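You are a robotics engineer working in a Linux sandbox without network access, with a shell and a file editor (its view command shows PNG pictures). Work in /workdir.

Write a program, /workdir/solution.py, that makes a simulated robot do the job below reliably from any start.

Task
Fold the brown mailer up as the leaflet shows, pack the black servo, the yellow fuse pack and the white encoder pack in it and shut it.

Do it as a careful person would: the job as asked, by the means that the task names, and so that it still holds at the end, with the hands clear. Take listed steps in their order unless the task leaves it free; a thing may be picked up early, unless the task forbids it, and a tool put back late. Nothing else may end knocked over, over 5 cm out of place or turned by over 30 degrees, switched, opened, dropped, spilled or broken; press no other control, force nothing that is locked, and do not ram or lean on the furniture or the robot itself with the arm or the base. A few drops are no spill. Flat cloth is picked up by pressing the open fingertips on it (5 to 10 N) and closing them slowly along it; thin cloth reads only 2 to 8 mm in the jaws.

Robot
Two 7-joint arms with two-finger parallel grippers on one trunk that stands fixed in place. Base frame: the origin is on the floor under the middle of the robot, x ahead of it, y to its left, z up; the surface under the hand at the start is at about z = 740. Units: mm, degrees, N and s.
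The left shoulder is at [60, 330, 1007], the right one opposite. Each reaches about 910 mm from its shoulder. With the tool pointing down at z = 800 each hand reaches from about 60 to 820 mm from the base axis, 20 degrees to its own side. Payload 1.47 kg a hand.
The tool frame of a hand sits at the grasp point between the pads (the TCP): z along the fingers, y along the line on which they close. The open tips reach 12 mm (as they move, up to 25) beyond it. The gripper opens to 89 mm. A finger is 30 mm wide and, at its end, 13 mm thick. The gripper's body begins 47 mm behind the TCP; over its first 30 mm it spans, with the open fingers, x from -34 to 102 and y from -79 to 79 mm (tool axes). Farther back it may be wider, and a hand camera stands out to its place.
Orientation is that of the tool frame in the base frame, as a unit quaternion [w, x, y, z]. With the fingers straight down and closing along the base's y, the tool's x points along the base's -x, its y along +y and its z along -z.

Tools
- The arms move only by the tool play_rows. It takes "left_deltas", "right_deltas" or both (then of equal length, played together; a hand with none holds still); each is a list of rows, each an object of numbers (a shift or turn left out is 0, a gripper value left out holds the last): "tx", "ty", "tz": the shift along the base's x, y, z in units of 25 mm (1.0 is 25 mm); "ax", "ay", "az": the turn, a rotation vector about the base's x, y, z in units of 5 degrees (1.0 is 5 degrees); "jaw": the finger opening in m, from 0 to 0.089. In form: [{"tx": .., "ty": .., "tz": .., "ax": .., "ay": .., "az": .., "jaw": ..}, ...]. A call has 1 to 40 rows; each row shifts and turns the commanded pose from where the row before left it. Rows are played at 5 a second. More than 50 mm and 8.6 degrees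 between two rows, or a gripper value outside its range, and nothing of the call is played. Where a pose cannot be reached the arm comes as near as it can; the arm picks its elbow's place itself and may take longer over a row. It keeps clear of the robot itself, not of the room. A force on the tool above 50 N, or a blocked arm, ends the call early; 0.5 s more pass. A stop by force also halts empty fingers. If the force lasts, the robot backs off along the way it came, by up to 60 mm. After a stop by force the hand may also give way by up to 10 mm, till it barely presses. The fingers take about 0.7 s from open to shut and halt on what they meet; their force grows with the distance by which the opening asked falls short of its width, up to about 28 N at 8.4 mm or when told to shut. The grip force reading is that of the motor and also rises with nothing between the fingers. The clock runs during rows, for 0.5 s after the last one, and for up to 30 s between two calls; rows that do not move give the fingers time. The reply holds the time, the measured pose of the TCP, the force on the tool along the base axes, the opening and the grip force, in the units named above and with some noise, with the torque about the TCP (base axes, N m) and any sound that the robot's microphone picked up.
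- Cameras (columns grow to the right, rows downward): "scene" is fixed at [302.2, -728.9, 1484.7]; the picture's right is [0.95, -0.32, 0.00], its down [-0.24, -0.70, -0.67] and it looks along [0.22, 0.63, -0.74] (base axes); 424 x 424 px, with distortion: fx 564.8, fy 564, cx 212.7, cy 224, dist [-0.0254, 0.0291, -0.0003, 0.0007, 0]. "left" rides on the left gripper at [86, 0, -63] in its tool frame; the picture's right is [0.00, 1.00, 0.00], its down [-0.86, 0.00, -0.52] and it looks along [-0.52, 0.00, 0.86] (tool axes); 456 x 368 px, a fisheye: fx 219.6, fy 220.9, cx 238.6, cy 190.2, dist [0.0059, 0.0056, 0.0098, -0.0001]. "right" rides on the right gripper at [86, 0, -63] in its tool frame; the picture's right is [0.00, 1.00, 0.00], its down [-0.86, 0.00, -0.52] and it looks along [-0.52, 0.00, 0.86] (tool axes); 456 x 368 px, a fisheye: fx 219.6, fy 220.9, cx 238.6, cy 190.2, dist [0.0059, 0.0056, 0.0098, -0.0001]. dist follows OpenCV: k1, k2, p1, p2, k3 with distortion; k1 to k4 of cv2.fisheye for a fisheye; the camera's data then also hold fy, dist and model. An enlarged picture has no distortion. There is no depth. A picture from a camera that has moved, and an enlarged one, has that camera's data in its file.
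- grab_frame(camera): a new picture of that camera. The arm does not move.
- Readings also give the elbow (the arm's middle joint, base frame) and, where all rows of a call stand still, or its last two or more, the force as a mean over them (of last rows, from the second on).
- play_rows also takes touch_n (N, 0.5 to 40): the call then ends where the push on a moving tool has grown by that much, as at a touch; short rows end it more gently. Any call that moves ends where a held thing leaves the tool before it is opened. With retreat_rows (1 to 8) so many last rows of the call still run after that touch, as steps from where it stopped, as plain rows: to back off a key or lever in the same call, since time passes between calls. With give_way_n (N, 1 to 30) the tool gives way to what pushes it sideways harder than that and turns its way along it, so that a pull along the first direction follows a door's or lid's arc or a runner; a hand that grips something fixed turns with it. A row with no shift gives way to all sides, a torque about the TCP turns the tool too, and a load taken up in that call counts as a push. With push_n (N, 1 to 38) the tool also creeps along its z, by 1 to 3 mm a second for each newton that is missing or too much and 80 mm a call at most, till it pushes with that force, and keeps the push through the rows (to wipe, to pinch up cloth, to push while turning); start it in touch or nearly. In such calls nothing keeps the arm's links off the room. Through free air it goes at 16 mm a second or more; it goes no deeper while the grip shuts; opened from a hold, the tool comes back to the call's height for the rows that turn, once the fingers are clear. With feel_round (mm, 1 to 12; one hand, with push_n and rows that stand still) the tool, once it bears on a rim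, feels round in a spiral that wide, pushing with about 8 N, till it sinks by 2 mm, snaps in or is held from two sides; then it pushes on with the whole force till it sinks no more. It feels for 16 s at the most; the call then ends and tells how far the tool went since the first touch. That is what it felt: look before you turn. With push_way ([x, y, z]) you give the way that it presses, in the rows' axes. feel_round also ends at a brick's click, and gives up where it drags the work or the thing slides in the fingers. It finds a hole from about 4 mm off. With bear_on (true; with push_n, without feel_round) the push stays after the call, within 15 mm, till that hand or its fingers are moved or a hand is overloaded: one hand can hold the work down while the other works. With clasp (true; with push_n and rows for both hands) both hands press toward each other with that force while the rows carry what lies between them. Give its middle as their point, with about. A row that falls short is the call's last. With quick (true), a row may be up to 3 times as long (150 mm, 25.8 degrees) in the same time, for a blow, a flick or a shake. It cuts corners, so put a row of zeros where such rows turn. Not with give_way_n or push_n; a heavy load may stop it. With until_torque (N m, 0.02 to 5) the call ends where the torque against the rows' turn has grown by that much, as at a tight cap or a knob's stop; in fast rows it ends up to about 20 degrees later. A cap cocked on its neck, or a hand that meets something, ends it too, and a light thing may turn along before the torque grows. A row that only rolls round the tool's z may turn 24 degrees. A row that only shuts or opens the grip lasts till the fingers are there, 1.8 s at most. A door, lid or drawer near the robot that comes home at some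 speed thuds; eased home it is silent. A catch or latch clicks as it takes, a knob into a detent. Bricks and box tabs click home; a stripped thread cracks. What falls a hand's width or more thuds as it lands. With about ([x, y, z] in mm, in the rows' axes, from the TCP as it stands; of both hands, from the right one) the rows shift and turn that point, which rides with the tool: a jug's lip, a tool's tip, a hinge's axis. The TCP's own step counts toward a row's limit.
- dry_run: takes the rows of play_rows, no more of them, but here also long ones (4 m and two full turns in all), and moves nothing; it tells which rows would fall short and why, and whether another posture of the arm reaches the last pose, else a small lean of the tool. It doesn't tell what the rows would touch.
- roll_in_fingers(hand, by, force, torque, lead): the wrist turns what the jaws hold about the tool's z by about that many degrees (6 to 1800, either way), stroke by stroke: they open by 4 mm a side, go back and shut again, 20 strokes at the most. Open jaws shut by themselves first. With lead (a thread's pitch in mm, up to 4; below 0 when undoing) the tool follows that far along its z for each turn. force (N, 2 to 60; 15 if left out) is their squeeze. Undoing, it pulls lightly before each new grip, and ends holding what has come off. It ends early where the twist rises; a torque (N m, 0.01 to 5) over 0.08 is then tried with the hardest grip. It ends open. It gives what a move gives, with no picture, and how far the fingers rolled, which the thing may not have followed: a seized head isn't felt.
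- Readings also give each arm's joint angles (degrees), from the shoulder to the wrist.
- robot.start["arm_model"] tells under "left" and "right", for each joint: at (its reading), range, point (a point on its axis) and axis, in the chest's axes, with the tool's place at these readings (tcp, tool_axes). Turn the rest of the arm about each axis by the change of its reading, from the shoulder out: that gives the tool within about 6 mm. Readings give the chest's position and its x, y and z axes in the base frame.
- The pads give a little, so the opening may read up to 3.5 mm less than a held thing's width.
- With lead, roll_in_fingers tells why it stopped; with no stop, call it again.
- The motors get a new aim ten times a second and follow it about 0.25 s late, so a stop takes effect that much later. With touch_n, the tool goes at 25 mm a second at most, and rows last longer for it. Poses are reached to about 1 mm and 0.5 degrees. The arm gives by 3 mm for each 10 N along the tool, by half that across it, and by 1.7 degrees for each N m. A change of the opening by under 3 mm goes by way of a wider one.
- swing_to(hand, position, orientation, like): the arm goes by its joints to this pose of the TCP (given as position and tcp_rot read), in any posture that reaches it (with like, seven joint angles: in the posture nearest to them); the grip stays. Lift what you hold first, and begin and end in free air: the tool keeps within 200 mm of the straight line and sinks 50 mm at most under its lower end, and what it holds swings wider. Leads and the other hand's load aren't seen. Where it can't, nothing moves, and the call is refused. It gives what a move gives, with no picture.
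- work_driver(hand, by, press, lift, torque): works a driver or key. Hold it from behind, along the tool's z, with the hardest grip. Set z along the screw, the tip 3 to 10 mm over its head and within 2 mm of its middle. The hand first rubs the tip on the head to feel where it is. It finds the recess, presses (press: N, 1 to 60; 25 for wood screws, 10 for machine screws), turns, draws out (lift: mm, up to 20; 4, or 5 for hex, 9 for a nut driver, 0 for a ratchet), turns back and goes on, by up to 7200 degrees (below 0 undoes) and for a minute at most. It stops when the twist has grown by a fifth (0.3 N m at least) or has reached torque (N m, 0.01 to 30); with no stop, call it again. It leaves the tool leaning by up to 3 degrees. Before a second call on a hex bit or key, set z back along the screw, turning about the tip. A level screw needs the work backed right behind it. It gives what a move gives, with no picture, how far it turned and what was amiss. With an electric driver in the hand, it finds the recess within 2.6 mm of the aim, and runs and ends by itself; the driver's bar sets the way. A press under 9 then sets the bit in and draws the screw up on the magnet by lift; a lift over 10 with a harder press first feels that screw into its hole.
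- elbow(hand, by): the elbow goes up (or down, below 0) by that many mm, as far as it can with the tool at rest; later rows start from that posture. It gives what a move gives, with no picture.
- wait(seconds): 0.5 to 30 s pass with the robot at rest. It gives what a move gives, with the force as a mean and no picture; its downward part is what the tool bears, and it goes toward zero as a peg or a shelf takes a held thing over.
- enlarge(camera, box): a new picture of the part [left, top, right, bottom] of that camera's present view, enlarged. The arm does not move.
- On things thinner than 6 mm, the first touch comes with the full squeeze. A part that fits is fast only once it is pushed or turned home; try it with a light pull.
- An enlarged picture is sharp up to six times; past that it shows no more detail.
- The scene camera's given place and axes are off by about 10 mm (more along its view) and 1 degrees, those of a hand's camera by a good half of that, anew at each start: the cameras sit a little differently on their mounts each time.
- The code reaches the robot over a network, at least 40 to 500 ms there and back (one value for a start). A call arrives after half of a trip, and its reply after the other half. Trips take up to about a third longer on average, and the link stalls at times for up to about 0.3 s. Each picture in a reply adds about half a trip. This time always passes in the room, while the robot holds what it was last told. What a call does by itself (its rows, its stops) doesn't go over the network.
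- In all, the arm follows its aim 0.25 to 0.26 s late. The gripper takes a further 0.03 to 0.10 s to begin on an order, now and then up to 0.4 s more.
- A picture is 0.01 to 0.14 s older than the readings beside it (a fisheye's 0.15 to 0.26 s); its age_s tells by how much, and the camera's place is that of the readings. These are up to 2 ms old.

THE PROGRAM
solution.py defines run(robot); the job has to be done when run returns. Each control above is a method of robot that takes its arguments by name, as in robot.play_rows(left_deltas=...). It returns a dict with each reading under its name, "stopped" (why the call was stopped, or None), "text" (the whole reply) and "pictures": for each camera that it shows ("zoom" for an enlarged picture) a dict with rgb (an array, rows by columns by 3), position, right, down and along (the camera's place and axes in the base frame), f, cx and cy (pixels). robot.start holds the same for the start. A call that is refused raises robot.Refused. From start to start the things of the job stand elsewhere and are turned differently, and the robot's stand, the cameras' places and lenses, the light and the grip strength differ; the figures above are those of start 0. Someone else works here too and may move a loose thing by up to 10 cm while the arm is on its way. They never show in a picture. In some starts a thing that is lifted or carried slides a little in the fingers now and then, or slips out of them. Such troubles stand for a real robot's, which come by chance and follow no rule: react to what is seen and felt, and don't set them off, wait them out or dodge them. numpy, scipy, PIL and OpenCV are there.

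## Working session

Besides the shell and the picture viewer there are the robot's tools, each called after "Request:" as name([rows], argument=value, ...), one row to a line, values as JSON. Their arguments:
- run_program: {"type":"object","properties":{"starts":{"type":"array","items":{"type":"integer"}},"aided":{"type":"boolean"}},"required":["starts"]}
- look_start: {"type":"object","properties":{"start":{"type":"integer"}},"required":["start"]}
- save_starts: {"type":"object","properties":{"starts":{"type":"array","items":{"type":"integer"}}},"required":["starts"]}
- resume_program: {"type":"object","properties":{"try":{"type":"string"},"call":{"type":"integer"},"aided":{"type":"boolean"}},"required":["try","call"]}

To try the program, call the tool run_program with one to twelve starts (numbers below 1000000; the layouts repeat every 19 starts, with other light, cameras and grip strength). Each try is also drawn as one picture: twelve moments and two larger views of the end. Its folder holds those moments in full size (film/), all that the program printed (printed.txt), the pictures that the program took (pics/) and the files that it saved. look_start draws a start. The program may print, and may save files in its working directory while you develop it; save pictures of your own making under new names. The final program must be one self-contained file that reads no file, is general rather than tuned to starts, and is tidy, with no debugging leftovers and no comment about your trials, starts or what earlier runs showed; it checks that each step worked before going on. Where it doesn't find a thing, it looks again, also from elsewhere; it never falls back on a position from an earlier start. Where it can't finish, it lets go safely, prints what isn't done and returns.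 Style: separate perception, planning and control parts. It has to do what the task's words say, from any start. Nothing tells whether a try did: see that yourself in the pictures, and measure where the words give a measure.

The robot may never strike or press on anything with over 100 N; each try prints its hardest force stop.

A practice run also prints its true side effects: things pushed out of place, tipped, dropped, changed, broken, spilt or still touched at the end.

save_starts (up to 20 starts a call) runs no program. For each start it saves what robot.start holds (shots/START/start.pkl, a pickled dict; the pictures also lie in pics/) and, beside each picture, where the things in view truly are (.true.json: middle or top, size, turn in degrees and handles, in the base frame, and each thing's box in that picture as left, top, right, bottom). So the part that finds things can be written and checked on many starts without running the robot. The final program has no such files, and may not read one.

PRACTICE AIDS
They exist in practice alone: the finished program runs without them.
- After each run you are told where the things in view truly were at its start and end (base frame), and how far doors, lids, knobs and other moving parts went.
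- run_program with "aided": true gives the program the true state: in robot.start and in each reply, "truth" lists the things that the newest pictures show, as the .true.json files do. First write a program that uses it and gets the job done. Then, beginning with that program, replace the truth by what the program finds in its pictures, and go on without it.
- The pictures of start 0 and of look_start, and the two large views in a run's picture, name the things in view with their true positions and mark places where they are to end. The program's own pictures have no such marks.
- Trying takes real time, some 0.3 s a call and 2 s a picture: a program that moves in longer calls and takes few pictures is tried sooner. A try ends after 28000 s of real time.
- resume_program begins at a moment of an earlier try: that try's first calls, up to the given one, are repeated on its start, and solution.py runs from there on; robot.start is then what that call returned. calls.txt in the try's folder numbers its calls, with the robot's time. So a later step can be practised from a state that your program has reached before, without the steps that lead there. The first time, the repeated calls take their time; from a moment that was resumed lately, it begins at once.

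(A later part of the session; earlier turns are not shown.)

```bash
cd /workdir; cat src/20_perception.py
```

```text
# =============================================================================================
# Perception
# =============================================================================================

def soft(values, middle, width):
    """-1 well under the middle, +1 well over it."""
    return np.clip((values - middle) / width, -1, 1)


def sample(image, pixels):
    pixels = pixels.astype(np.float32)
    return cv2.remap(image.astype(np.float32), pixels[..., 0], pixels[..., 1], cv2.INTER_LINEAR)


def fill(mask, pixels):
    return cv2.fillPoly(mask, [np.int32(pixels * 16)], 1, shift=4)


def climb(score, start, steps):
    """Pattern search for the highest score near a start."""
    best = np.array(start, float)
    top = score(best)
    for moves in (np.vstack([np.diag(steps), -np.diag(steps)]) / k for k in (1, 2, 4, 8)):
        for _ in range(12):
            value, k = max((score(best + move), k) for k, move in enumerate(moves))
            if value <= top:
                break
            best, top = best + moves[k], value
    return top, tuple(best)


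class Table(namedtuple("Table", "edge slope far left right")):
    """The table's top: the line of its front edge, and how far it is free."""

    def edge_at(self, y):
        return self.edge + self.slope * y

    @property
    def edge_yaw(self):
        return -np.degrees(np.arctan(self.slope))

    def holds(self, spots, margin=0):
        x, y = spots[..., 0], spots[..., 1]
        return ((x > self.edge_at(y) + margin) & (x < self.far - margin)
                & (y > self.right + margin) & (y < self.left - margin))


class View:
    """A hand camera's picture, and the place from which it was taken."""

    COARSE = 4
    FIELD = np.radians(60)

    def __init__(self, hand, picture, poses):
        self.hand, self.poses = hand, poses
        self.given_place = np.array(picture["position"], float)
        self.given_axes = np.column_stack([picture[key] for key in ("right", "down", "along")])
        self.focal = np.array([picture["f"], picture["fy"]])
        self.middle = np.array([picture["cx"], picture["cy"]])
        self.lens = [*picture["dist"][::-1], 1]
        red, self.light, blue = cv2.split(
            cv2.GaussianBlur(picture["rgb"].astype(np.float32), (0, 0), 0.7) + 2)
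        self.tints = np.log(red / self.light), np.log(self.light / blue)

    def mount(self, correction):
        self.place = self.given_place + self.given_axes @ correction[:3]
        self.axes = self.given_axes @ turn(correction[3:])

    def project(self, points):
        local = (points - self.place) @ self.axes
        across = np.maximum(np.hypot(local[..., 0], local[..., 1]), 1e-6)
        angle = np.minimum(np.arctan2(across, local[..., 2]), 1.9)
        stretch = angle * np.polyval(self.lens, angle ** 2) / across
        return local[..., :2] * stretch[..., None] * self.focal + self.middle

    def rays(self, pixels):
        flat = (pixels - self.middle) / self.focal
        across = np.maximum(np.linalg.norm(flat, axis=-1, keepdims=True), 1e-6)
        angles = np.linspace(0, 1.6, 80)
        angle = np.interp(across, angles * np.polyval(self.lens, angles ** 2), angles)
        return np.concatenate([flat / across * np.sin(angle), np.cos(angle)], -1) @ self.axes.T

    def on_level(self, pixels, height=0):
        """Where the pixels' rays meet the level at a height over the table."""
        rays = self.rays(pixels)
        return self.place + rays * (TABLE_Z + height - self.place[2]) / np.minimum(rays[..., 2:], -1e-6)

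    def hits_hand(self, rays, pose):
        low, high = hand_blocks(pose.jaw)
        start, ways = (self.place - pose.p) @ pose.R, (rays @ pose.R)[..., None, :] + 1e-9
        first, last = (low - 2 - start) / ways, (high + 2 - start) / ways
        enters, leaves = np.minimum(first, last).max(-1), np.maximum(first, last).min(-1)
        return ((enters < leaves) & (enters > 15)).any(-1)

    def prepare(self, correction, white, table):
        """Works out which pixels tell something, and how much each speaks for card."""
        def enlarged(mask):
            return cv2.resize(np.float32(mask), self.light.shape[::-1]) > 0.9

        self.mount(correction)
        rows, columns = np.array(self.light.shape) // self.COARSE
        pixels = (np.dstack(np.meshgrid(range(columns), range(rows))) + 0.5) * self.COARSE - 0.5
        rays = self.rays(pixels)
        hidden = np.any([self.hits_hand(rays, pose) for pose in self.poses.values()], axis=0)
        self.usable = enlarged((rays @ self.axes[:, 2] > np.cos(self.FIELD)) & ~hidden)
        self.on_table = enlarged(table.holds(self.on_level(pixels)) if table else np.zeros_like(hidden))
        self.red, self.yellow = self.tints[0] - white[0], self.tints[1] - white[1]
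        card = soft(self.red - 0.1 * np.clip(self.yellow, 0, 0.6), 0.075, 0.05)
        card = np.where(self.on_table, card, np.minimum(0.4 * soft(-self.red, -0.35, 0.05), card))
        self.card = card * self.usable * ((self.yellow < 1) | (card < 0))
        self.coarse_card = cv2.resize(self.card, (columns, rows), interpolation=cv2.INTER_AREA)

    def coarse(self, pixels):
        return (pixels + 0.5) / self.COARSE - 0.5


# ---- Fitting the mailer's model to pictures

class Outlines:
    """Points of all panels, so that they can be placed and drawn in one go."""

    def __init__(self, points):
        self.points = np.vstack(points)
        self.panel = np.repeat(range(len(points)), list(map(len, points)))
        self.breaks = np.cumsum(list(map(len, points)))[:-1]

    def placed(self, box):
        R, t = map(np.array, zip(*box.placed().values()))
        return np.einsum("nij,nj->ni", R[self.panel], self.points) + t[self.panel]

    def drawn(self, pixels, shape):
        mask = np.zeros(shape, np.uint8)
        for polygon in np.split(pixels, self.breaks):
            fill(mask, polygon)
        return mask


RIMS = Outlines([rim_points(panel.outline, 25) for panel in PANELS.values()])
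EDGES = [Outlines([outline_points(panel.outline, 7)[0] + shift(outline_points(panel.outline, 7)[1])
                   for panel in PANELS.values()])
         for shift in (lambda n: -Z * CARD / 2, lambda n: Z * CARD / 2,
                       lambda n: np.cross(n, Z) - Z * CARD / 2)]


def cover(views, points):
    """How much of what looks like card the mailer covers, with its rims at these points."""
    return sum(float(view.coarse_card[RIMS.drawn(view.coarse(view.project(points)),
                                                 view.coarse_card.shape) > 0].sum()) for view in views)


class Silhouette:
    """Points of the mailer's outline in one view, each matched with a nearby edge of card."""

    def __init__(self, view, box, reach):
        self.view = view
        points = [edges.placed(box) for edges in EDGES]
        outer, inner, beside = map(view.project, points)
        normal = unit((beside - outer)[:, ::-1] * [1, -1] + 1e-9)
        index, normal = np.tile(np.arange(len(outer)), 2), np.vstack([normal, -normal])
        face = ((inner - outer)[index] * normal).sum(1) > 0
        pixel = np.where(face[:, None], inner[index], outer[index])
        scale = np.hypot(1, view.focal[0] / np.linalg.norm(points[0] - view.place, axis=1))[index]

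        def at(image, steps):
            return sample(image, pixel[:, None] + (normal * scale[:, None])[:, None]
                          * np.reshape(steps, (1, -1, 1)))

        covered = RIMS.drawn(view.project(RIMS.placed(box)), view.light.shape)
        keep = (at(covered, [1.5, 3]).max(1) < 0.5) & (at(view.usable, [-2, 3]).min(1) > 0.5)
        if not keep.any():
            keep[0] = True
        self.index, self.face = index[keep], face[keep]
        pixel, normal, scale = pixel[keep], normal[keep], scale[keep]
        steps = np.arange(-reach - 2, reach + 2.1, 0.5)
        red = at(np.clip(view.red, -0.1, 0.3), steps)
        means = sum(red[:, k:len(steps) - 3 + k] for k in range(4)) / 4
        drop = (means[:, :-5] - means[:, 5:]) * (at(view.usable, steps[8:]) > 0.5)
        merit = np.maximum(drop, 0) * np.exp(-(steps[4:-4] / reach) ** 2 / 2)
        peak = merit * (np.abs(steps[4:-4] - steps[4:-4][merit.argmax(1), None]) < 1.1)
        peak = np.maximum(peak - 0.7 * merit.max(1, keepdims=True), 0) + 1e-12
        self.offset = peak @ steps[4:-4] / peak.sum(1)
        self.on_table = at(view.on_table, [3])[:, 0] > 0.5
        over_floor = ~self.on_table & (at(view.red, steps).max(1) > 0.35)
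        self.weight = np.clip((drop.max(1) - 0.03) / 0.06, 0, 1) * ~over_floor
        self.target, self.gauge = pixel + normal * (self.offset * scale)[:, None], normal / scale[:, None]

    def misses(self, outer, inner):
        points = np.where(self.face[:, None], inner[self.index], outer[self.index])
        return ((self.view.project(points) - self.target) * self.gauge).sum(1)

    def tally(self):
        """How many points should show against the table, and how many of them do."""
        return self.on_table.sum(), (self.on_table & (self.weight > 0.4) & (np.abs(self.offset) < 1.8)).sum()


def refine(views, box, leeway, mounts=None):
    """Fits the values named in leeway, and the cameras' mounts if given, to the edges of card."""
    sigma = np.array([*leeway.values()] + ([6] * 3 + [0.7] * 3) * 2 * bool(mounts))
    change = np.zeros(len(sigma))

    def changed(by):
        if mounts:
            mounts.update(zip(HANDS, by[len(leeway):].reshape(2, 6)))
            for view in views:
                view.mount(mounts[view.hand])
        return box.but({key: box[key] + float(value) for key, value in zip(leeway, by)})

    def misses(by):
        state = changed(by)
        faces = [edges.placed(state) for edges in EDGES[:2]]
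        return np.concatenate([outline.misses(*faces) for outline in outlines])

    for reach in (10, 10, 7, 5, 4, 3):
        outlines = [Silhouette(view, changed(change), reach) for view in views]
        weight = np.concatenate([outline.weight for outline in outlines]) / 3
        miss, step = misses(change), np.zeros(len(sigma))
        slopes = np.column_stack([(misses(change + d) - miss) / 0.1 for d in np.eye(len(sigma)) * 0.1])
        for _ in range(5):
            weighted = slopes.T * weight / (1 + ((miss + slopes @ step) * 4 / reach) ** 2)
            step = -np.linalg.solve(weighted @ slopes + np.diag(sigma ** -2.0),
                                    weighted @ miss + change / sigma ** 2)
        change += step
    return changed(change)


def agreement(views, box):
    """The share of the mailer's outline that the pictures bear out."""
    due, found = np.sum([Silhouette(view, box, 4).tally() for view in views], axis=0)
    return found / (due + 5)


def search(views, box, reach, degrees):
    """The few places around the given one at which the mailer covers most card."""
    rims = (RIMS.placed(box) - box.origin) @ box.axes

    def score(place):
        return cover(views, rims @ turn(Z, place[2]).T + [*place[:2], TABLE_Z])

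    shifts = np.arange(-reach, reach + 1, 20)
    places = [(box["x"] + x, box["y"] + y, box["yaw"] + yaw) for x in shifts for y in shifts
              for yaw in range(-degrees, degrees + 1, 10)]
    found = sorted(climb(score, place, [10, 10, 5]) for place in sorted(places, key=score)[-8:])
    boxes = []
    for _, place in reversed(found):
        other = box.but(dict(zip(("x", "y", "yaw"), place)))
        if not any(other.near(known, 8, 4) for known in boxes):
            boxes.append(other)
    return boxes[:3]


def scan(views, box, creases):
    """Tries each of the creases through its range; a change has to be borne out clearly."""
    for crease in creases:
        angles = {"front wall": (0, 111), "back wall": (0, 101), "lid": (0, 111)}.get(crease, (-15, 121))
        choices = [box] + [box.but({crease: angle}) for angle in range(*angles, 5)]
        if crease == "rocked":
            choices = [box, box.but({crease: 1 - box[crease]})]
        scores = [cover(views, RIMS.placed(choice)) - 0.25 * abs(choice[crease] - box[crease])
                  for choice in choices]
        if max(scores) > scores[0] + 6:
            box = choices[int(np.argmax(scores))]
    return box


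# ---- The things to pack

def thing_colours(view, name):
    """For each pixel, how much it speaks for the thing's body, and for a label on it."""
    def shaped(image, how, millimetres):
        size = int(millimetres * view.focal[0] / (view.place[2] - TABLE_Z) / 2) * 2 + 1
        return cv2.morphologyEx(image.astype(np.float32), how, np.ones((size, size), np.uint8))

    lit = shaped(view.light, cv2.MORPH_CLOSE, 8)
    blue, scarlet = soft(-view.yellow, 0.2, 0.12), soft(view.red, 0.7, 0.2)
    light = view.light / shaped(view.light * view.usable * view.on_table + 1, cv2.MORPH_CLOSE, 75)
    label = np.maximum(soft(light, 0.65, 0.15), scarlet)
    if name == "black servo":
        body = np.maximum(soft(-light, -0.45, 0.12), scarlet)
    elif name == "yellow fuse pack":
        body = np.maximum(blue, np.minimum(soft(view.yellow - view.red, 0.45, 0.2), soft(view.red, 0, 0.04)))
    else:
        grey = view.usable & view.on_table & (view.red < 0.1) & (light > 0.4)
        around = shaped(np.where(grey, lit, 999), cv2.MORPH_OPEN, 80)
        body = np.maximum(blue, np.minimum(soft(lit / around, 1.17, 0.12), soft(-view.yellow, -0.2, 0.1)))
    return shaped(body, cv2.MORPH_CLOSE, 9) * view.usable, label * view.usable


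def thing_score(view, body, label, name, place, size):
    """How well a block of this size at this place matches the colours; about 1 at best."""
    def pixels(length, width, height):
        corners = np.array([(-1, -1, 1), (1, -1, 1), (1, 1, 1), (-1, 1, 1)]) * [length / 2, width / 2, height]
        return view.project(corners @ turn(Z, place[2]).T + [*place[:2], TABLE_Z])

    def hull(margin):
        corners = [pixels(size[0] + margin, size[1] + margin, height) for height in (0, size[2])]
        return cv2.convexHull(np.float32(np.vstack(corners)))[:, 0]

    top, wide = pixels(*size), hull(12)
    low = np.clip(wide.min(0), 0, np.array(body.shape[::-1]) - 2).astype(int)
    high = np.clip(wide.max(0), low + 2, 2000).astype(int)
    body, label = (image[low[1]:high[1] + 1, low[0]:high[0] + 1] for image in (body, label))
    in_top, in_hull, in_wide, in_label = (fill(np.zeros(body.shape, np.uint8), polygon - low) > 0
                                          for polygon in (top, hull(0), wide, pixels(size[0], 10, size[2])))
    if name == "black servo":
        body = np.where(in_label, label * 1.5, body)
    total = (body[in_top].sum() + 0.5 * np.maximum(body[in_hull & ~in_top], -0.1).sum()
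             - np.maximum(body[in_wide & ~in_hull], 0).sum())
    return total / (in_top.sum() / 2 + cv2.contourArea(np.float32(top)) / 2 + 30)


def thing_matches(view, name, sizes):
    """Fits the thing to each blob of its colours on the table."""
    body, label = thing_colours(view, name)
    blobs = cv2.morphologyEx(np.uint8((body > 0) & view.on_table), cv2.MORPH_OPEN, np.ones((3, 3)))
    _, _, stats, middles = cv2.connectedComponentsWithStats(blobs)
    for k, size in itertools.product(1 + np.argsort(-stats[1:, cv2.CC_STAT_AREA])[:5], sizes):
        def score(place):
            return thing_score(view, body, label, name, place, size)

        spot = view.on_level(middles[k], size[2] * 0.7)
        starts = sorted(((*spot[:2], yaw) for yaw in range(0, 180, 15)), key=score)[-3:]
        value, place = max(climb(score, start, [5, 5, 8]) for start in starts)
        yield value, np.linalg.norm(spot - view.place), Thing(name, *place, size)


class Eyes:
    """Takes pictures with the hand cameras and finds the table, the mailer and the things."""

    GROUND = np.dstack(np.meshgrid(np.arange(180, 1050, 3.0), np.arange(-750, 751, 3.0), indexing="ij")
                       + (np.full((290, 501), TABLE_Z),))

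    def __init__(self, robot, arms):
        self.robot, self.arms = robot, arms
        self.mounts = {hand: np.zeros(6) for hand in HANDS}
        self.whites = {hand: np.zeros(2) for hand in HANDS}
        self.table = None

    def views(self, hands):
        poses = {hand: self.arms.pose(hand) for hand in HANDS}
        return self.prepared([View(hand, self.robot.grab_frame(camera=hand)["pictures"][hand], poses)
                              for hand in hands])

    def prepared(self, views):
        for view in views:
            view.prepare(self.mounts[view.hand], self.whites[view.hand], self.table)
        return views

    def from_above(self, views, image):
        """A map of the table's level: the mean of what the views see there, or NaN."""
        pixels = [view.project(self.GROUND) for view in views]
        seen = [sample(view.usable, p) > 0.9 for view, p in zip(views, pixels)]
        total = sum(sample(image(view), p) * s for view, p, s in zip(views, pixels, seen))
        return np.where(sum(seen) > 0, total / np.maximum(sum(seen), 1), np.nan)

    def find_blank(self, views):
        """Takes the table's grey as white, then finds the flat blank as the largest piece of card."""
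        ahead = (np.abs(self.GROUND[..., 0] - 570) < 120) & (np.abs(self.GROUND[..., 1]) < 450)
        for view in views:
            self.whites[view.hand] = [np.nanpercentile(self.from_above([view], lambda v: v.tints[k])[ahead], 30)
                                      for k in range(2)]
        self.table = None
        card = self.from_above(self.prepared(views), lambda view: view.card) > 0.2
        count, _, stats, middles = cv2.connectedComponentsWithStats(cv2.erode(np.uint8(card), np.ones((9, 9))))
        if count < 2:
            raise Setback("the blank isn't to be seen")
        column, row = middles[1 + stats[1:, cv2.CC_STAT_AREA].argmax()].astype(int)
        x, y, _ = self.GROUND[row, column]
        box = search(views, Mailer(x=x - 45, y=y, yaw=0), 80, 70)[0]
        return refine(views, box, {"x": 20, "y": 20, "yaw": 10})

    def calibrate(self, views, box):
        """Finds how the cameras sit, from the blank as seen with the hands turned two ways."""
        for _ in range(2):
            box = refine(views, box, {"x": 20, "y": 20, "yaw": 10}, self.mounts)
        self.table = self.find_table(self.prepared(views), box)
        if min(agreement([view], box) for view in self.prepared(views)) < 0.6:
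            raise Setback("the pictures of the blank don't agree")
        return box

    def find_table(self, views, box):
        def grey(view):
            return np.minimum(soft(-np.abs(view.red), -0.11, 0.04), soft(-view.yellow, -0.4, 0.1))

        def bound(profile, start, way, least):
            profile = median_filter(profile, 51, mode="nearest")[start::way]
            return start + way * np.append(np.flatnonzero(profile < least), len(profile) - 1)[0]

        xs, ys = self.GROUND[:, 0, 0], self.GROUND[0, :, 1]
        blank = RIMS.drawn((RIMS.placed(box)[:, 1::-1] - [ys[0], xs[0]]) / 3, self.GROUND.shape[:2])
        free = cv2.dilate(blank, np.ones((7, 7))) == 0
        over = np.where(free, self.from_above([view for view in views if view.place[2] < 1030], grey), np.nan)
        rise = np.nan_to_num(np.roll(over, -2, axis=0) - np.roll(over, 2, axis=0))
        rise[xs > box["x"]] = 0

        def along_edge(line):
            rows = (line[0] + ys * tan(line[1]) - xs[0]) / 3
            return float(sample(rise, np.dstack([np.arange(len(ys)), rows])).sum())

        lines = itertools.product(np.arange(xs[0], box["x"], 3), range(-6, 7))
        strength, (edge, angle) = climb(along_edge, max(lines, key=along_edge), [2, 0.5])
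        if strength < 60:
            raise Setback("the table's edge isn't to be seen")
        top = np.where(free, self.from_above(views, grey), np.nan)
        seen, row = ~np.isnan(top), int((box["x"] - xs[0]) / 3)
        band, strip = (xs > edge + 30) & (xs < edge + 330), np.abs(ys) < 150
        across = (np.nansum(top[band], axis=0) + 10) / (seen[band].sum(0) + 10)
        ahead = (np.nansum(top[:, strip], axis=1) + 25) / (seen[:, strip].sum(1) + 25)
        sides = [ys[bound(across, len(ys) // 2, way, 0.1)] for way in (1, -1)]
        return Table(edge, tan(angle), xs[bound(ahead, row + 80, 1, 0.7)] - 50, *sides)

    def track(self, box, loose):
        """The mailer's state now, given what is expected and which creases may be far from it."""
        def fitted(start):
            start = scan(views, start, loose * min(len(loose), 2))
            leeway = {"x": 10, "y": 10, "yaw": 5}
            leeway.update({crease: 1.5 for crease in SPRINGY if start[crease]})
            leeway.update({crease: 8 for crease in loose if crease != "rocked"})
            found = refine(views, start, leeway)
            return agreement(views, found), found

        views = self.views(HANDS)
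        share, found = fitted(box)
        if share < 0.75:
            starts = [box] + [box.but({"rocked": 1 - box["rocked"]})] * ("rocked" in loose and box["back wall"] > 0)
            fits = [fitted(other) for start in starts for other in search(views, start, 120, 30)]
            share, found = max([(share + 0.05, found)] + fits, key=lambda fit: fit[0])
        if share < 0.5:
            raise Setback("the mailer isn't to be made out")
        return found

    def find_thing(self, name, views, tumbled=False):
        """The thing on the table, as the nearest view that shows it well has it, or None."""
        a, b, c = BODIES[name]
        sizes = [(a, b, c)] + [(a, c, b), (b, c, a)] * tumbled
        matches = [(min(value, 0.9) - distance / 2000, value, thing) for view in views
                   for value, distance, thing in thing_matches(view, name, sizes) if value > 0.45]
        return max(matches)[2] if matches else None
```

```bash
cd /workdir; cat src/30_planning.py src/40_control.py
```

```text
# =============================================================================================
# Planning: hand poses, in the mailer's frame unless said otherwise
# =============================================================================================

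def sweep(pose_at, *angles):
    """Poses along a fold, through the given angles in turn."""
    return [pose_at(a) for first, last in zip(angles, angles[1:])
            for a in np.linspace(first, last, int(abs(last - first) / 8) + 2)[1:]]


def at_least_high(pose, height):
    """In the base frame: the pose, raised to a height over the table if it is lower."""
    return pose.moved(0, 0, max(0, TABLE_Z + height - pose.p[2]))


def overview_pose(hand, attempt=0):
    """In the base frame: high over the hand's half of the table."""
    return Pose(np.array([400 + 70 * attempt, 170 * SIDE[hand], 1010.0]), hand_axes(hand), 89)


def rest_pose(hand, heading=30):
    """In the base frame: high ahead of the shoulder, where the arm is free to turn."""
    return Pose(np.array([440, 310 * SIDE[hand], 980.0]), hand_axes(hand, heading), None)


def survey_pose(hand, box):
    """In the base frame: over the blank, looking to the hand's own side."""
    return Pose(box.origin + [20, 90 * SIDE[hand], 185], hand_axes(hand, 90), 89)


def sighting_pose(hand, thing):
    """In the base frame: the camera looks at the thing from the shoulder's side."""
    way = thing.foot - [60, 330 * SIDE[hand], TABLE_Z]
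    point = thing.foot - way * max(0, 1 - 660 / np.linalg.norm(way)) + Z * 150
    return Pose(point, hand_axes(hand, max(0, least_heading(hand, point) + 8)), 89)


def watch_pose(hand):
    return Pose(np.array([-70, 130 * SIDE[hand], 190.0]), hand_axes(hand, ahead=-10), 0)


# ---- Pressing the blank onto the table

def drag_pose(hand, box):
    """In the base frame: the fingertips are on the hand's side flap."""
    return tips_at(box.origin + box.axes @ [0, 130 * SIDE[hand], CARD], hand_axes(hand, 28))


def back_wall_press(hand):
    return touching([98, 15 * SIDE[hand], CARD], hand_axes(hand, 180, 5, 15), -Z)


def base_press(hand):
    return touching([46, 15 * SIDE[hand], CARD], hand_axes(hand, 180, 12), -Z, 50)


def flap_press(hand):
    return touching([0, 200 * SIDE[hand], CARD], hand_axes(hand, 270, 0, 20), -Z, 70)


# ---- Front and back wall

def under_edge(hand, edge, outward, jaw):
    """A finger on whose side the front edge rests; it stays steep while low, beside the stand."""
    R = hand_axes(hand, 0, ramp(edge[2], [0, 40], [-20, -32]), outward)
    return touching(edge + R[:, 2] * ramp(edge[2], [0, 40], [19, 14]), R, X, jaw)


def lift_pose(hand, angle):
    """Lifts the front edge so that the blank bends at the back wall's crease."""
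    edge = np.array([56 - 175 * cos(angle), 25 * SIDE[hand], 175 * sin(angle)])
    return under_edge(hand, edge, ramp(angle, [0, 70], [0, 10]), 40)


def front_wall_pose(hand, box, angle):
    box, v = box.but({"front wall": angle}), 25 * SIDE[hand]
    outward = ramp(angle, [0, 110], [5, 20])
    if angle < 58:
        return under_edge(hand, box.spot("front wall", -119, v)[0], outward, 0)
    point, axes = box.spot("front wall", -107, v)
    R = hand_axes(hand, 0, ramp(angle, [60, 120], [-30, -23]), outward)
    return touching(point, R, axes[:, 2])


def back_wall_pose(hand, box, angle):
    """Hooks under the tuck flap from the side, then pushes it on over the base."""
    box, s, R = box.but({"back wall": angle}), SIDE[hand], hand_axes(hand, 270, 0, 45)
    if angle >= 90:
        point, axes = box.spot("tuck flap", 251, 50 * s)
        return touching(point, R, axes[:, 2])
    point, axes = box.spot("tuck flap", 251, 72 * s)
    way = unit(np.cross(axes[:, 0], R[:, 2]))
    return touching(point + R[:, 2] * 30, R, way * np.sign(way @ axes[:, 2]))


# ---- Pinches that hold the box

def front_pinch(hand, box):
    point, axes = box.spot("front wall", -83, 45 * SIDE[hand], CARD / 2)
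    pose = tips_at(point, axes @ frame([1, -SIDE[hand] * tan(22), 0], Y * SIDE[hand]))
    return pose.turned(box.rock, HEEL)


def corner_pinch(hand, box, panel, u, v):
    """Takes a panel that stands up slantwise, over its upper corner."""
    s = SIDE[hand]
    point, axes = box.spot(panel, u, v * s, CARD / 2)
    return tips_at(point, axes @ frame([-1, -s, 0], [1, -s, 0]))


def lid_pinch(hand, box):
    return corner_pinch(hand, box, "lid", 215, 41)


def tuck_pinch(hand, box):
    return corner_pinch(hand, box, "tuck flap", 259, 38)


def side_pinch(hand, box):
    return tips_at([-18, 84.7 * SIDE[hand], 40], hand_axes(hand, 0, -30))


# ---- Ears and wings

def ear_pose(hand, box, end, angle):
    name = f"{hand} {end} ear"
    if end == "back":
        keys, u = [0, 45, 90, 165], 80
        tilts = [90, 75, 50, 35], [-22, -32, -27, -20], [35, 35, 25, 15]
    else:
        keys, u = [0, 90, 165], -80
        tilts = [90, 50, 35], [-12, -8, 0], [15, 15, 15]
    point, axes = box.but({name: angle}).spot(name, u, 125 * SIDE[hand])
    return touching(point, hand_axes(hand, *(ramp(angle, keys, t) for t in tilts)), axes[:, 2])


def wing_pose(hand, box, angle):
    name, s, swing = f"{hand} lid wing", SIDE[hand], ramp(angle, [0, 90, 165], [-5, 25, 48])
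    R = frame([cos(35) * sin(swing), -s * cos(35) * cos(swing), -sin(35)], Z)
    point, axes = box.but({name: angle}).spot(name, 182, 117 * s)
    return touching(point, R, axes[:, 2])


# ---- Side walls

def flap_pose(hand, box, angle):
    """Raises a side flap as a whole, a finger under its end."""
    s, keys, name = SIDE[hand], [15, 60, 90], f"{hand} inner wall"
    R = hand_axes(hand, *(ramp(angle, keys, t) for t in ([70, 40, 12], [0, -8, -14], [30, 28, 3])))
    box, u = box.but({f"{hand} outer wall": angle}), ramp(angle, keys, [-25, -20, -12])
    if angle >= 60:
        point, axes = box.spot(name, u, 200 * s)
        return touching(point, R, axes[:, 2])
    way = unit(np.cross(X, R[:, 2]))
    return touching(box.spot(name, u, 222.5 * s)[0] + R[:, 2] * 22, R, way * np.sign(way[2]))


def roll_pose(hand, box, angle):
    """The inner finger of the open hand pushes the inner wall over."""
    name = f"{hand} inner wall"
    box = box.but({f"{hand} outer wall": 91, f"{hand} wall top": angle / 2, name: angle / 2})
    point = box.spot(name, 0, 200 * SIDE[hand])[0] + [0, 36.5 * SIDE[hand], 2]
    return tips_at(point, hand_axes(hand, ramp(angle, [0, 60], [12, 0]), -14), 60)


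STRADDLES = ((37.3, 100, 60.2, -14), (44.4, 90, 42.2, -14), (50.1, 90, 24.8, -10),
             (57.9, 90, 15.6, -10), (70.8, 90, 16.1, -10), (79.7, 90, 15.6, -10))


def straddle_poses(hand):
    """The hand comes down astride the side and closes, so that the inner wall swings home."""
    return [tips_at([0, SIDE[hand] * (inside + outside) / 2, height], hand_axes(hand, 0, ahead),
                    outside - inside) for inside, outside, height, ahead in STRADDLES]


def wall_top_press(hand):
    return touching([-5, 83 * SIDE[hand], 68], hand_axes(hand, 0, -10), -Z)


# ---- The lid

TUCK_IN = 110


def astride(hand, front, back):
    """The open hand whose fingertips' inner edges are at two points of the plane v = 0."""
    span = back - front
    R = frame(np.cross(span, -Y), -SIDE[hand] * Y)
    return tips_at((front + back) / 2, R, np.linalg.norm(span))


def lid_points(box, lid, tuck):
    """Where the fingers bear on the tuck flap and on the lid."""
    box = box.but({"lid": lid, "tuck flap": tuck})
    return box.spot("tuck flap", 267, 0)[0], box.spot("lid", 191, 0)[0]


def tuck_push(hand, box, lid, tuck):
    front = lid_points(box, lid, tuck)[0] + X * ramp(lid + tuck, [88, 96], [6.5, 0])
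    return astride(hand, front, front + X * ramp(tuck, [92, TUCK_IN], [62, 48]))


def shutting_poses(hand, box):
    """Bends the tuck flap in, then lowers lid and flap between the fingers into the box."""
    rest = box["tuck flap"]
    keys, lids, tucks = [0, 16, 60, 90], [1, 1, 10, 36], [rest - 16, rest, 90, TUCK_IN]
    bend = [tuck_push(hand, box, ramp(k, keys, lids), ramp(k, keys, tucks))
            for k in np.linspace(0, 90, 16)]
    last = 159 - box["back wall"]
    lower = [astride(hand, *lid_points(box, lid, TUCK_IN)) for lid in np.linspace(36, last, 8)]
    front, back = lid_points(box, last, TUCK_IN)
    free = np.array([-68, 0, 80.0])
    lower += [astride(hand, front + (free - front) * k, back) for k in (0.25, 0.5, 0.75, 1)]
    for level in (169, 174, 178):
        back = lid_points(box, level - box["back wall"], TUCK_IN)[1]
        lower.append(astride(hand, np.array([-68, 0, back[2]]), back))
    return bend, lower


# ---- Packing

Slot = namedtuple("Slot", "u v lengthwise lean")
SLOTS = {"black servo": Slot(3, -38, False, 8), "yellow fuse pack": Slot(27, 28, True, 15),
         "white encoder pack": Slot(-20, 28, True, 0)}
Grasp = namedtuple("Grasp", "pose width lean height")


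def grasps(hand, thing, lengthwise, leans):
    """Grasps from above, in the base frame; the wrist leans toward the camera's side."""
    width = thing.size[0 if lengthwise else 1]
    for lean in leans:
        height = max(5.0, thing.size[2] - 25) + 15 * abs(sin(lean))
        for half_turn in (0, 180):
            yaw = wrap(thing.yaw + 90 * lengthwise, 180) + half_turn
            R = turn(Z, yaw) @ hand_axes(hand, 0, -lean)
            yield Grasp(tips_at(thing.foot + Z * height, R, width), width, lean, height)


def slot_pose(hand, slot, grasp):
    """Sets a thing down on its inner edge, so that the finger's link clears the side wall."""
    tilt = 11 * np.sign(slot.v)
    point = [slot.u, slot.v, CARD + grasp.height + grasp.width / 2 * abs(sin(tilt))]
    return tips_at(point, turn(X, tilt) @ hand_axes(hand, 0, -grasp.lean), grasp.width)


def clearance(poses, box):
    """The least distance between the mailer's raised parts and a hand at these base-frame poses."""
    points = np.vstack([PANEL_POINTS[name] @ R.T + t for name, (R, t) in box.placed().items()])
    points, least = points[points[:, 2] > TABLE_Z + 5], np.inf
    for pose in poses:
        low, high = hand_blocks(89 if pose.jaw is None else pose.jaw)
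        local = ((points - pose.p) @ pose.R)[:, None]
        outside = np.maximum(0, np.maximum(low - local, local - high))
        least = np.linalg.norm(outside, axis=2).min(initial=least)
    return least


# ---- Where the mailer is worked on

OVERHANG = 24
HANDY_X = 470
FLAT = np.vstack(list(PANEL_POINTS.values()))
ELBOW_ROOM = np.array([(u, v, 0) for s in (1, -1) for u, v in
                       [(u, 250 * s) for u in (-50, -25, 0, 25)] + [(60, 200 * s)]
                       + [(u, v * s) for u in (20, 100) for v in (120, 170)]], float)
HOOK_ROOM = np.array([(250, -v, 0) for v in range(80, 240, 30)], float)


def on_table(box, points):
    return (points @ box.axes.T + box.origin)[:, :2]


def swept_points(start, at_edge, at_back, at_work):
    """Points of the table over which the blank or a low hand will pass."""
    swept = [on_table(at_back, HOOK_ROOM), on_table(at_work, ELBOW_ROOM)]
    for first, last, points in ((start, at_edge, FLAT), (at_edge, at_back, FLAT),
                                (at_back, at_work, FLAT[FLAT[:, 0] < 60])):
        swept += [on_table(first.toward(last, share), points) for share in np.linspace(0, 1, 8)]
    return np.vstack(swept)


def in_the_way(x, y, swept, margin=48):
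    return np.hypot(*(swept - [x, y]).T).min() < margin


Places = namedtuple("Places", "at_edge at_back at_work swept")


def choose_places(start, table, things):
    """Where the front wall is raised, where the back wall, and where the box is finished."""
    plans = []
    for y_edge, y in itertools.product(range(-100, 41, 20), range(-40, 41, 20)):
        edge, far = table.edge_at(y_edge), table.far
        if y_edge > ramp(edge, [230, 380], [-70, 45]) or y_edge < ramp(edge, [280, 380], [-100, -40]):
            continue
        at_edge = Mailer(x=edge + 119 - OVERHANG, y=y_edge, yaw=table.edge_yaw)
        at_work = Mailer(x=max(min(HANDY_X, far - 230), edge + 80), y=y, yaw=0)
        at_back = at_work.but({"x": max(min(at_work["x"], far - 305), at_edge["x"])})
        swept = swept_points(start, at_edge, at_back, at_work)
        blocking = sum(in_the_way(thing.x, thing.y, swept) for thing in things)
        plans.append((blocking * 100 + abs(y + 10) + abs(y - y_edge) / 2, len(plans),
                      Places(at_edge, at_back, at_work, swept)))
    return min(plans)[2]


def parking_spots(hand, thing, others, places, table):
    """Free places on the hand's side of the table, the handiest first."""
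    handy = places.at_work.origin[:2] + [90, 300 * SIDE[hand]]
    spots = [handy + shift for shift in itertools.product(range(-200, 121, 20), range(-120, 161, 20))]
    spots = [spot for spot in spots if not in_the_way(*spot, places.swept, 65) and table.bare(spot, 50)
             and all(np.hypot(*(spot - other.foot[:2])) > 105 for other in others)]
    return sorted(spots, key=lambda spot: np.hypot(*(spot - handy))
                  + 0.3 * np.hypot(*(spot - thing.foot[:2])))


# =============================================================================================
# Control
# =============================================================================================

class Arms:
    """Plays paths of base-frame poses and keeps track of what has been commanded."""

    ROWS = 40

    def __init__(self, robot):
        self.robot, self.reply = robot, robot.start
        self.aim = {hand: self.pose(hand) for hand in HANDS}
        self.heading = {hand: split_axes(hand, self.aim[hand].R)[1] for hand in HANDS}
        self.clicks = 0

    def pose(self, hand):
        w, x, y, z = self.reply[f"{hand}_tcp_rot"]
        return Pose(np.array(self.reply[f"{hand}_position"], float),
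                    Rotation.from_quat([x, y, z, w]).as_matrix(), self.width(hand))

    def width(self, hand):
        return float(self.reply[f"{hand}_gripper_width"])

    def force(self, hand):
        return np.array(self.reply.get(f"{hand}_mean force", self.reply[f"{hand}_contact_force"]))

    def wait(self, seconds):
        self.note(self.robot.wait(seconds=seconds))

    def note(self, reply):
        self.reply = reply
        self.clicks += sum(line.count("click") for line in reply["text"].splitlines()
                           if line.startswith("heard"))

    def set_aim(self, hand, pose):
        self.aim[hand] = pose
        self.heading[hand] += wrap(split_axes(hand, pose.R)[1] - self.heading[hand])

    @staticmethod
    def spaced(start, poses, step, degrees):
        """The poses, with as many between them as the rows' lengths call for."""
        spaced = []
        for goal in poses:
            shift, spin = goal.p - start.p, rotation_vector(goal.R @ start.R.T)
            count = int(max(np.linalg.norm(shift) / step, np.linalg.norm(spin) / degrees)) + 1
            spaced += [Pose(start.p + shift * k, turn(spin, k) @ start.R, goal.jaw)
                       for k in np.arange(1, count + 1) / count]
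            start = goal
        return spaced

    @staticmethod
    def rows(start, poses):
        rows = []
        for before, after in zip([start] + poses, poses):
            values = [*(after.p - before.p) / 25, *rotation_vector(after.R @ before.R.T) / 5]
            row = {key: round(float(value), 5) for key, value
                   in zip(("tx", "ty", "tz", "ax", "ay", "az"), values) if abs(value) > 1e-5}
            if after.jaw is not None and (after is not before):
                row["jaw"] = float(np.clip(after.jaw, 0, 89)) / 1000
            rows.append(row)
        return rows

    def play(self, paths, carrying=False, **options):
        """Plays one pose a row for each given hand. Tells whether a touch ended it."""
        count = max(map(len, paths.values()))
        paths = {hand: path + path[-1:] * (count - len(path)) for hand, path in paths.items()}
        done = 0
        while done < count:
            part = {hand: path[done:done + self.ROWS] for hand, path in paths.items()}
            rows = {f"{hand}_deltas": self.rows(self.aim[hand], part[hand]) for hand in part}
            self.note(self.robot.play_rows(**rows, **options))
            stopped = self.reply["stopped"]
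            played = int(stopped.split("row ")[1].split()[0]) if stopped else self.ROWS
            for hand in part:
                for pose in part[hand][:played]:
                    self.set_aim(hand, pose)
                if stopped:
                    self.set_aim(hand, self.pose(hand))
            if not stopped:
                done += played
                self.check_reached(paths)
            elif "as much as was asked" in stopped:
                return True
            elif "held thing left" in stopped and not carrying:
                paths = {hand: self.spaced(self.aim[hand], path[done + played - 1:], 40, 8.4)
                         + path[-1:] for hand, path in paths.items()}
                done, count = 0, max(map(len, paths.values()))
            else:
                raise Setback(stopped)
        return False

    def check_reached(self, hands):
        short = [hand for hand in hands if np.linalg.norm(self.pose(hand).p - self.aim[hand].p) > 16]
        if short and "out of reach" in self.reply["text"]:
            for hand in hands:
                self.set_aim(hand, self.pose(hand))
            raise Setback(f"the {short[0]} hand fell short")

    def follow(self, hand, poses, step=40, degrees=8.3, still=0, **options):
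        path = self.spaced(self.aim[hand], poses, step, degrees)
        return self.play({hand: path + path[-1:] * still}, **options)

    def shift(self, hand, *shift, **options):
        return self.follow(hand, [self.aim[hand].moved(*shift).opened(None)], **options)

    def grip(self, hand, jaw, still=1):
        self.follow(hand, [self.aim[hand].opened(jaw)], still=still)

    def route(self, hand, goals):
        """A path through free air on which the wrist turns only within its range."""
        start, heading, path = self.aim[hand], self.heading[hand], []
        for goal in goals:
            lean, new_lean = split_axes(hand, start.R)[0], split_axes(hand, goal.R)[0]
            new = wound(hand, goal)
            count = int(max(np.linalg.norm(goal.p - start.p) / 42,
                            np.hypot(new - heading, np.linalg.norm(new_lean - lean)) / 8)) + 1
            path += [Pose(start.p + (goal.p - start.p) * k,
                          turn(lean + (new_lean - lean) * k)
                          @ hand_axes(hand, heading + (new - heading) * k), goal.jaw)
                     for k in np.arange(1, count + 1) / count]
            start, heading = goal, new
        return self.spaced(self.aim[hand], path, 48, 8.5)

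    def travel(self, goals, **options):
        """Takes each given hand through its goals in free air and lets it come to rest."""
        paths = {hand: self.route(hand, goals[hand]) for hand in goals}
        self.play({hand: path + path[-1:] for hand, path in paths.items()}, **options)
        for hand in goals:
            self.set_aim(hand, self.pose(hand))

    def reaches(self, hand, goals):
        path = self.route(hand, goals)
        path = path[::-(len(path) // self.ROWS + 2)][::-1]
        reply = self.robot.dry_run(**{f"{hand}_deltas": self.rows(self.aim[hand], path)})
        return "fall short" not in reply["text"]

    def is_twisted(self, hand):
        """Whether the arm has drifted far from the posture with the elbow straight up."""
        angles = self.reply[f"{hand}_joint angles"]
        return max(abs(angles[2]), abs(angles[4])) > 55

    def swing(self, hand, pose):
        """Goes by the joints to a pose that points down, with the elbow straight up."""
        bearing, heading = shoulder_way(hand, pose.p)[1], wound(hand, pose)
        x, y, z, w = Rotation.from_matrix(pose.R).as_quat().tolist()
        self.note(self.robot.swing_to(
            hand=hand, position=pose.p.tolist(), orientation=[w, x, y, z],
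            like=[float(bearing), -18, 0, 127, 0, 70, float(heading + bearing - 180)]))
        self.heading[hand] = heading
        self.set_aim(hand, self.pose(hand))

    def touch_down(self, hand, pose, newtons=3):
        """Lowers the hand until it meets something at about the given pose."""
        self.follow(hand, [pose.moved(0, 0, 7)])
        if not self.follow(hand, [pose.moved(0, 0, -8)], step=3, touch_n=newtons):
            raise Setback(f"the {hand} hand met nothing to press on")

    def bear_down(self, hand, newtons):
        """Keeps a push downward, with no pull to the side."""
        give = np.zeros(2)
        for still in (6, 3, 3, 3):
            rows = [{"tx": float(give[0]) / 75, "ty": float(give[1]) / 75}] * 3 + [{}] * still
            self.note(self.robot.play_rows(**{f"{hand}_deltas": rows}, push_n=newtons,
                                           push_way=[0, 0, -1], bear_on=True))
            give = self.force(hand)[:2] / 2
            if np.linalg.norm(give) < 0.75:
                break
        self.set_aim(hand, self.pose(hand))
```

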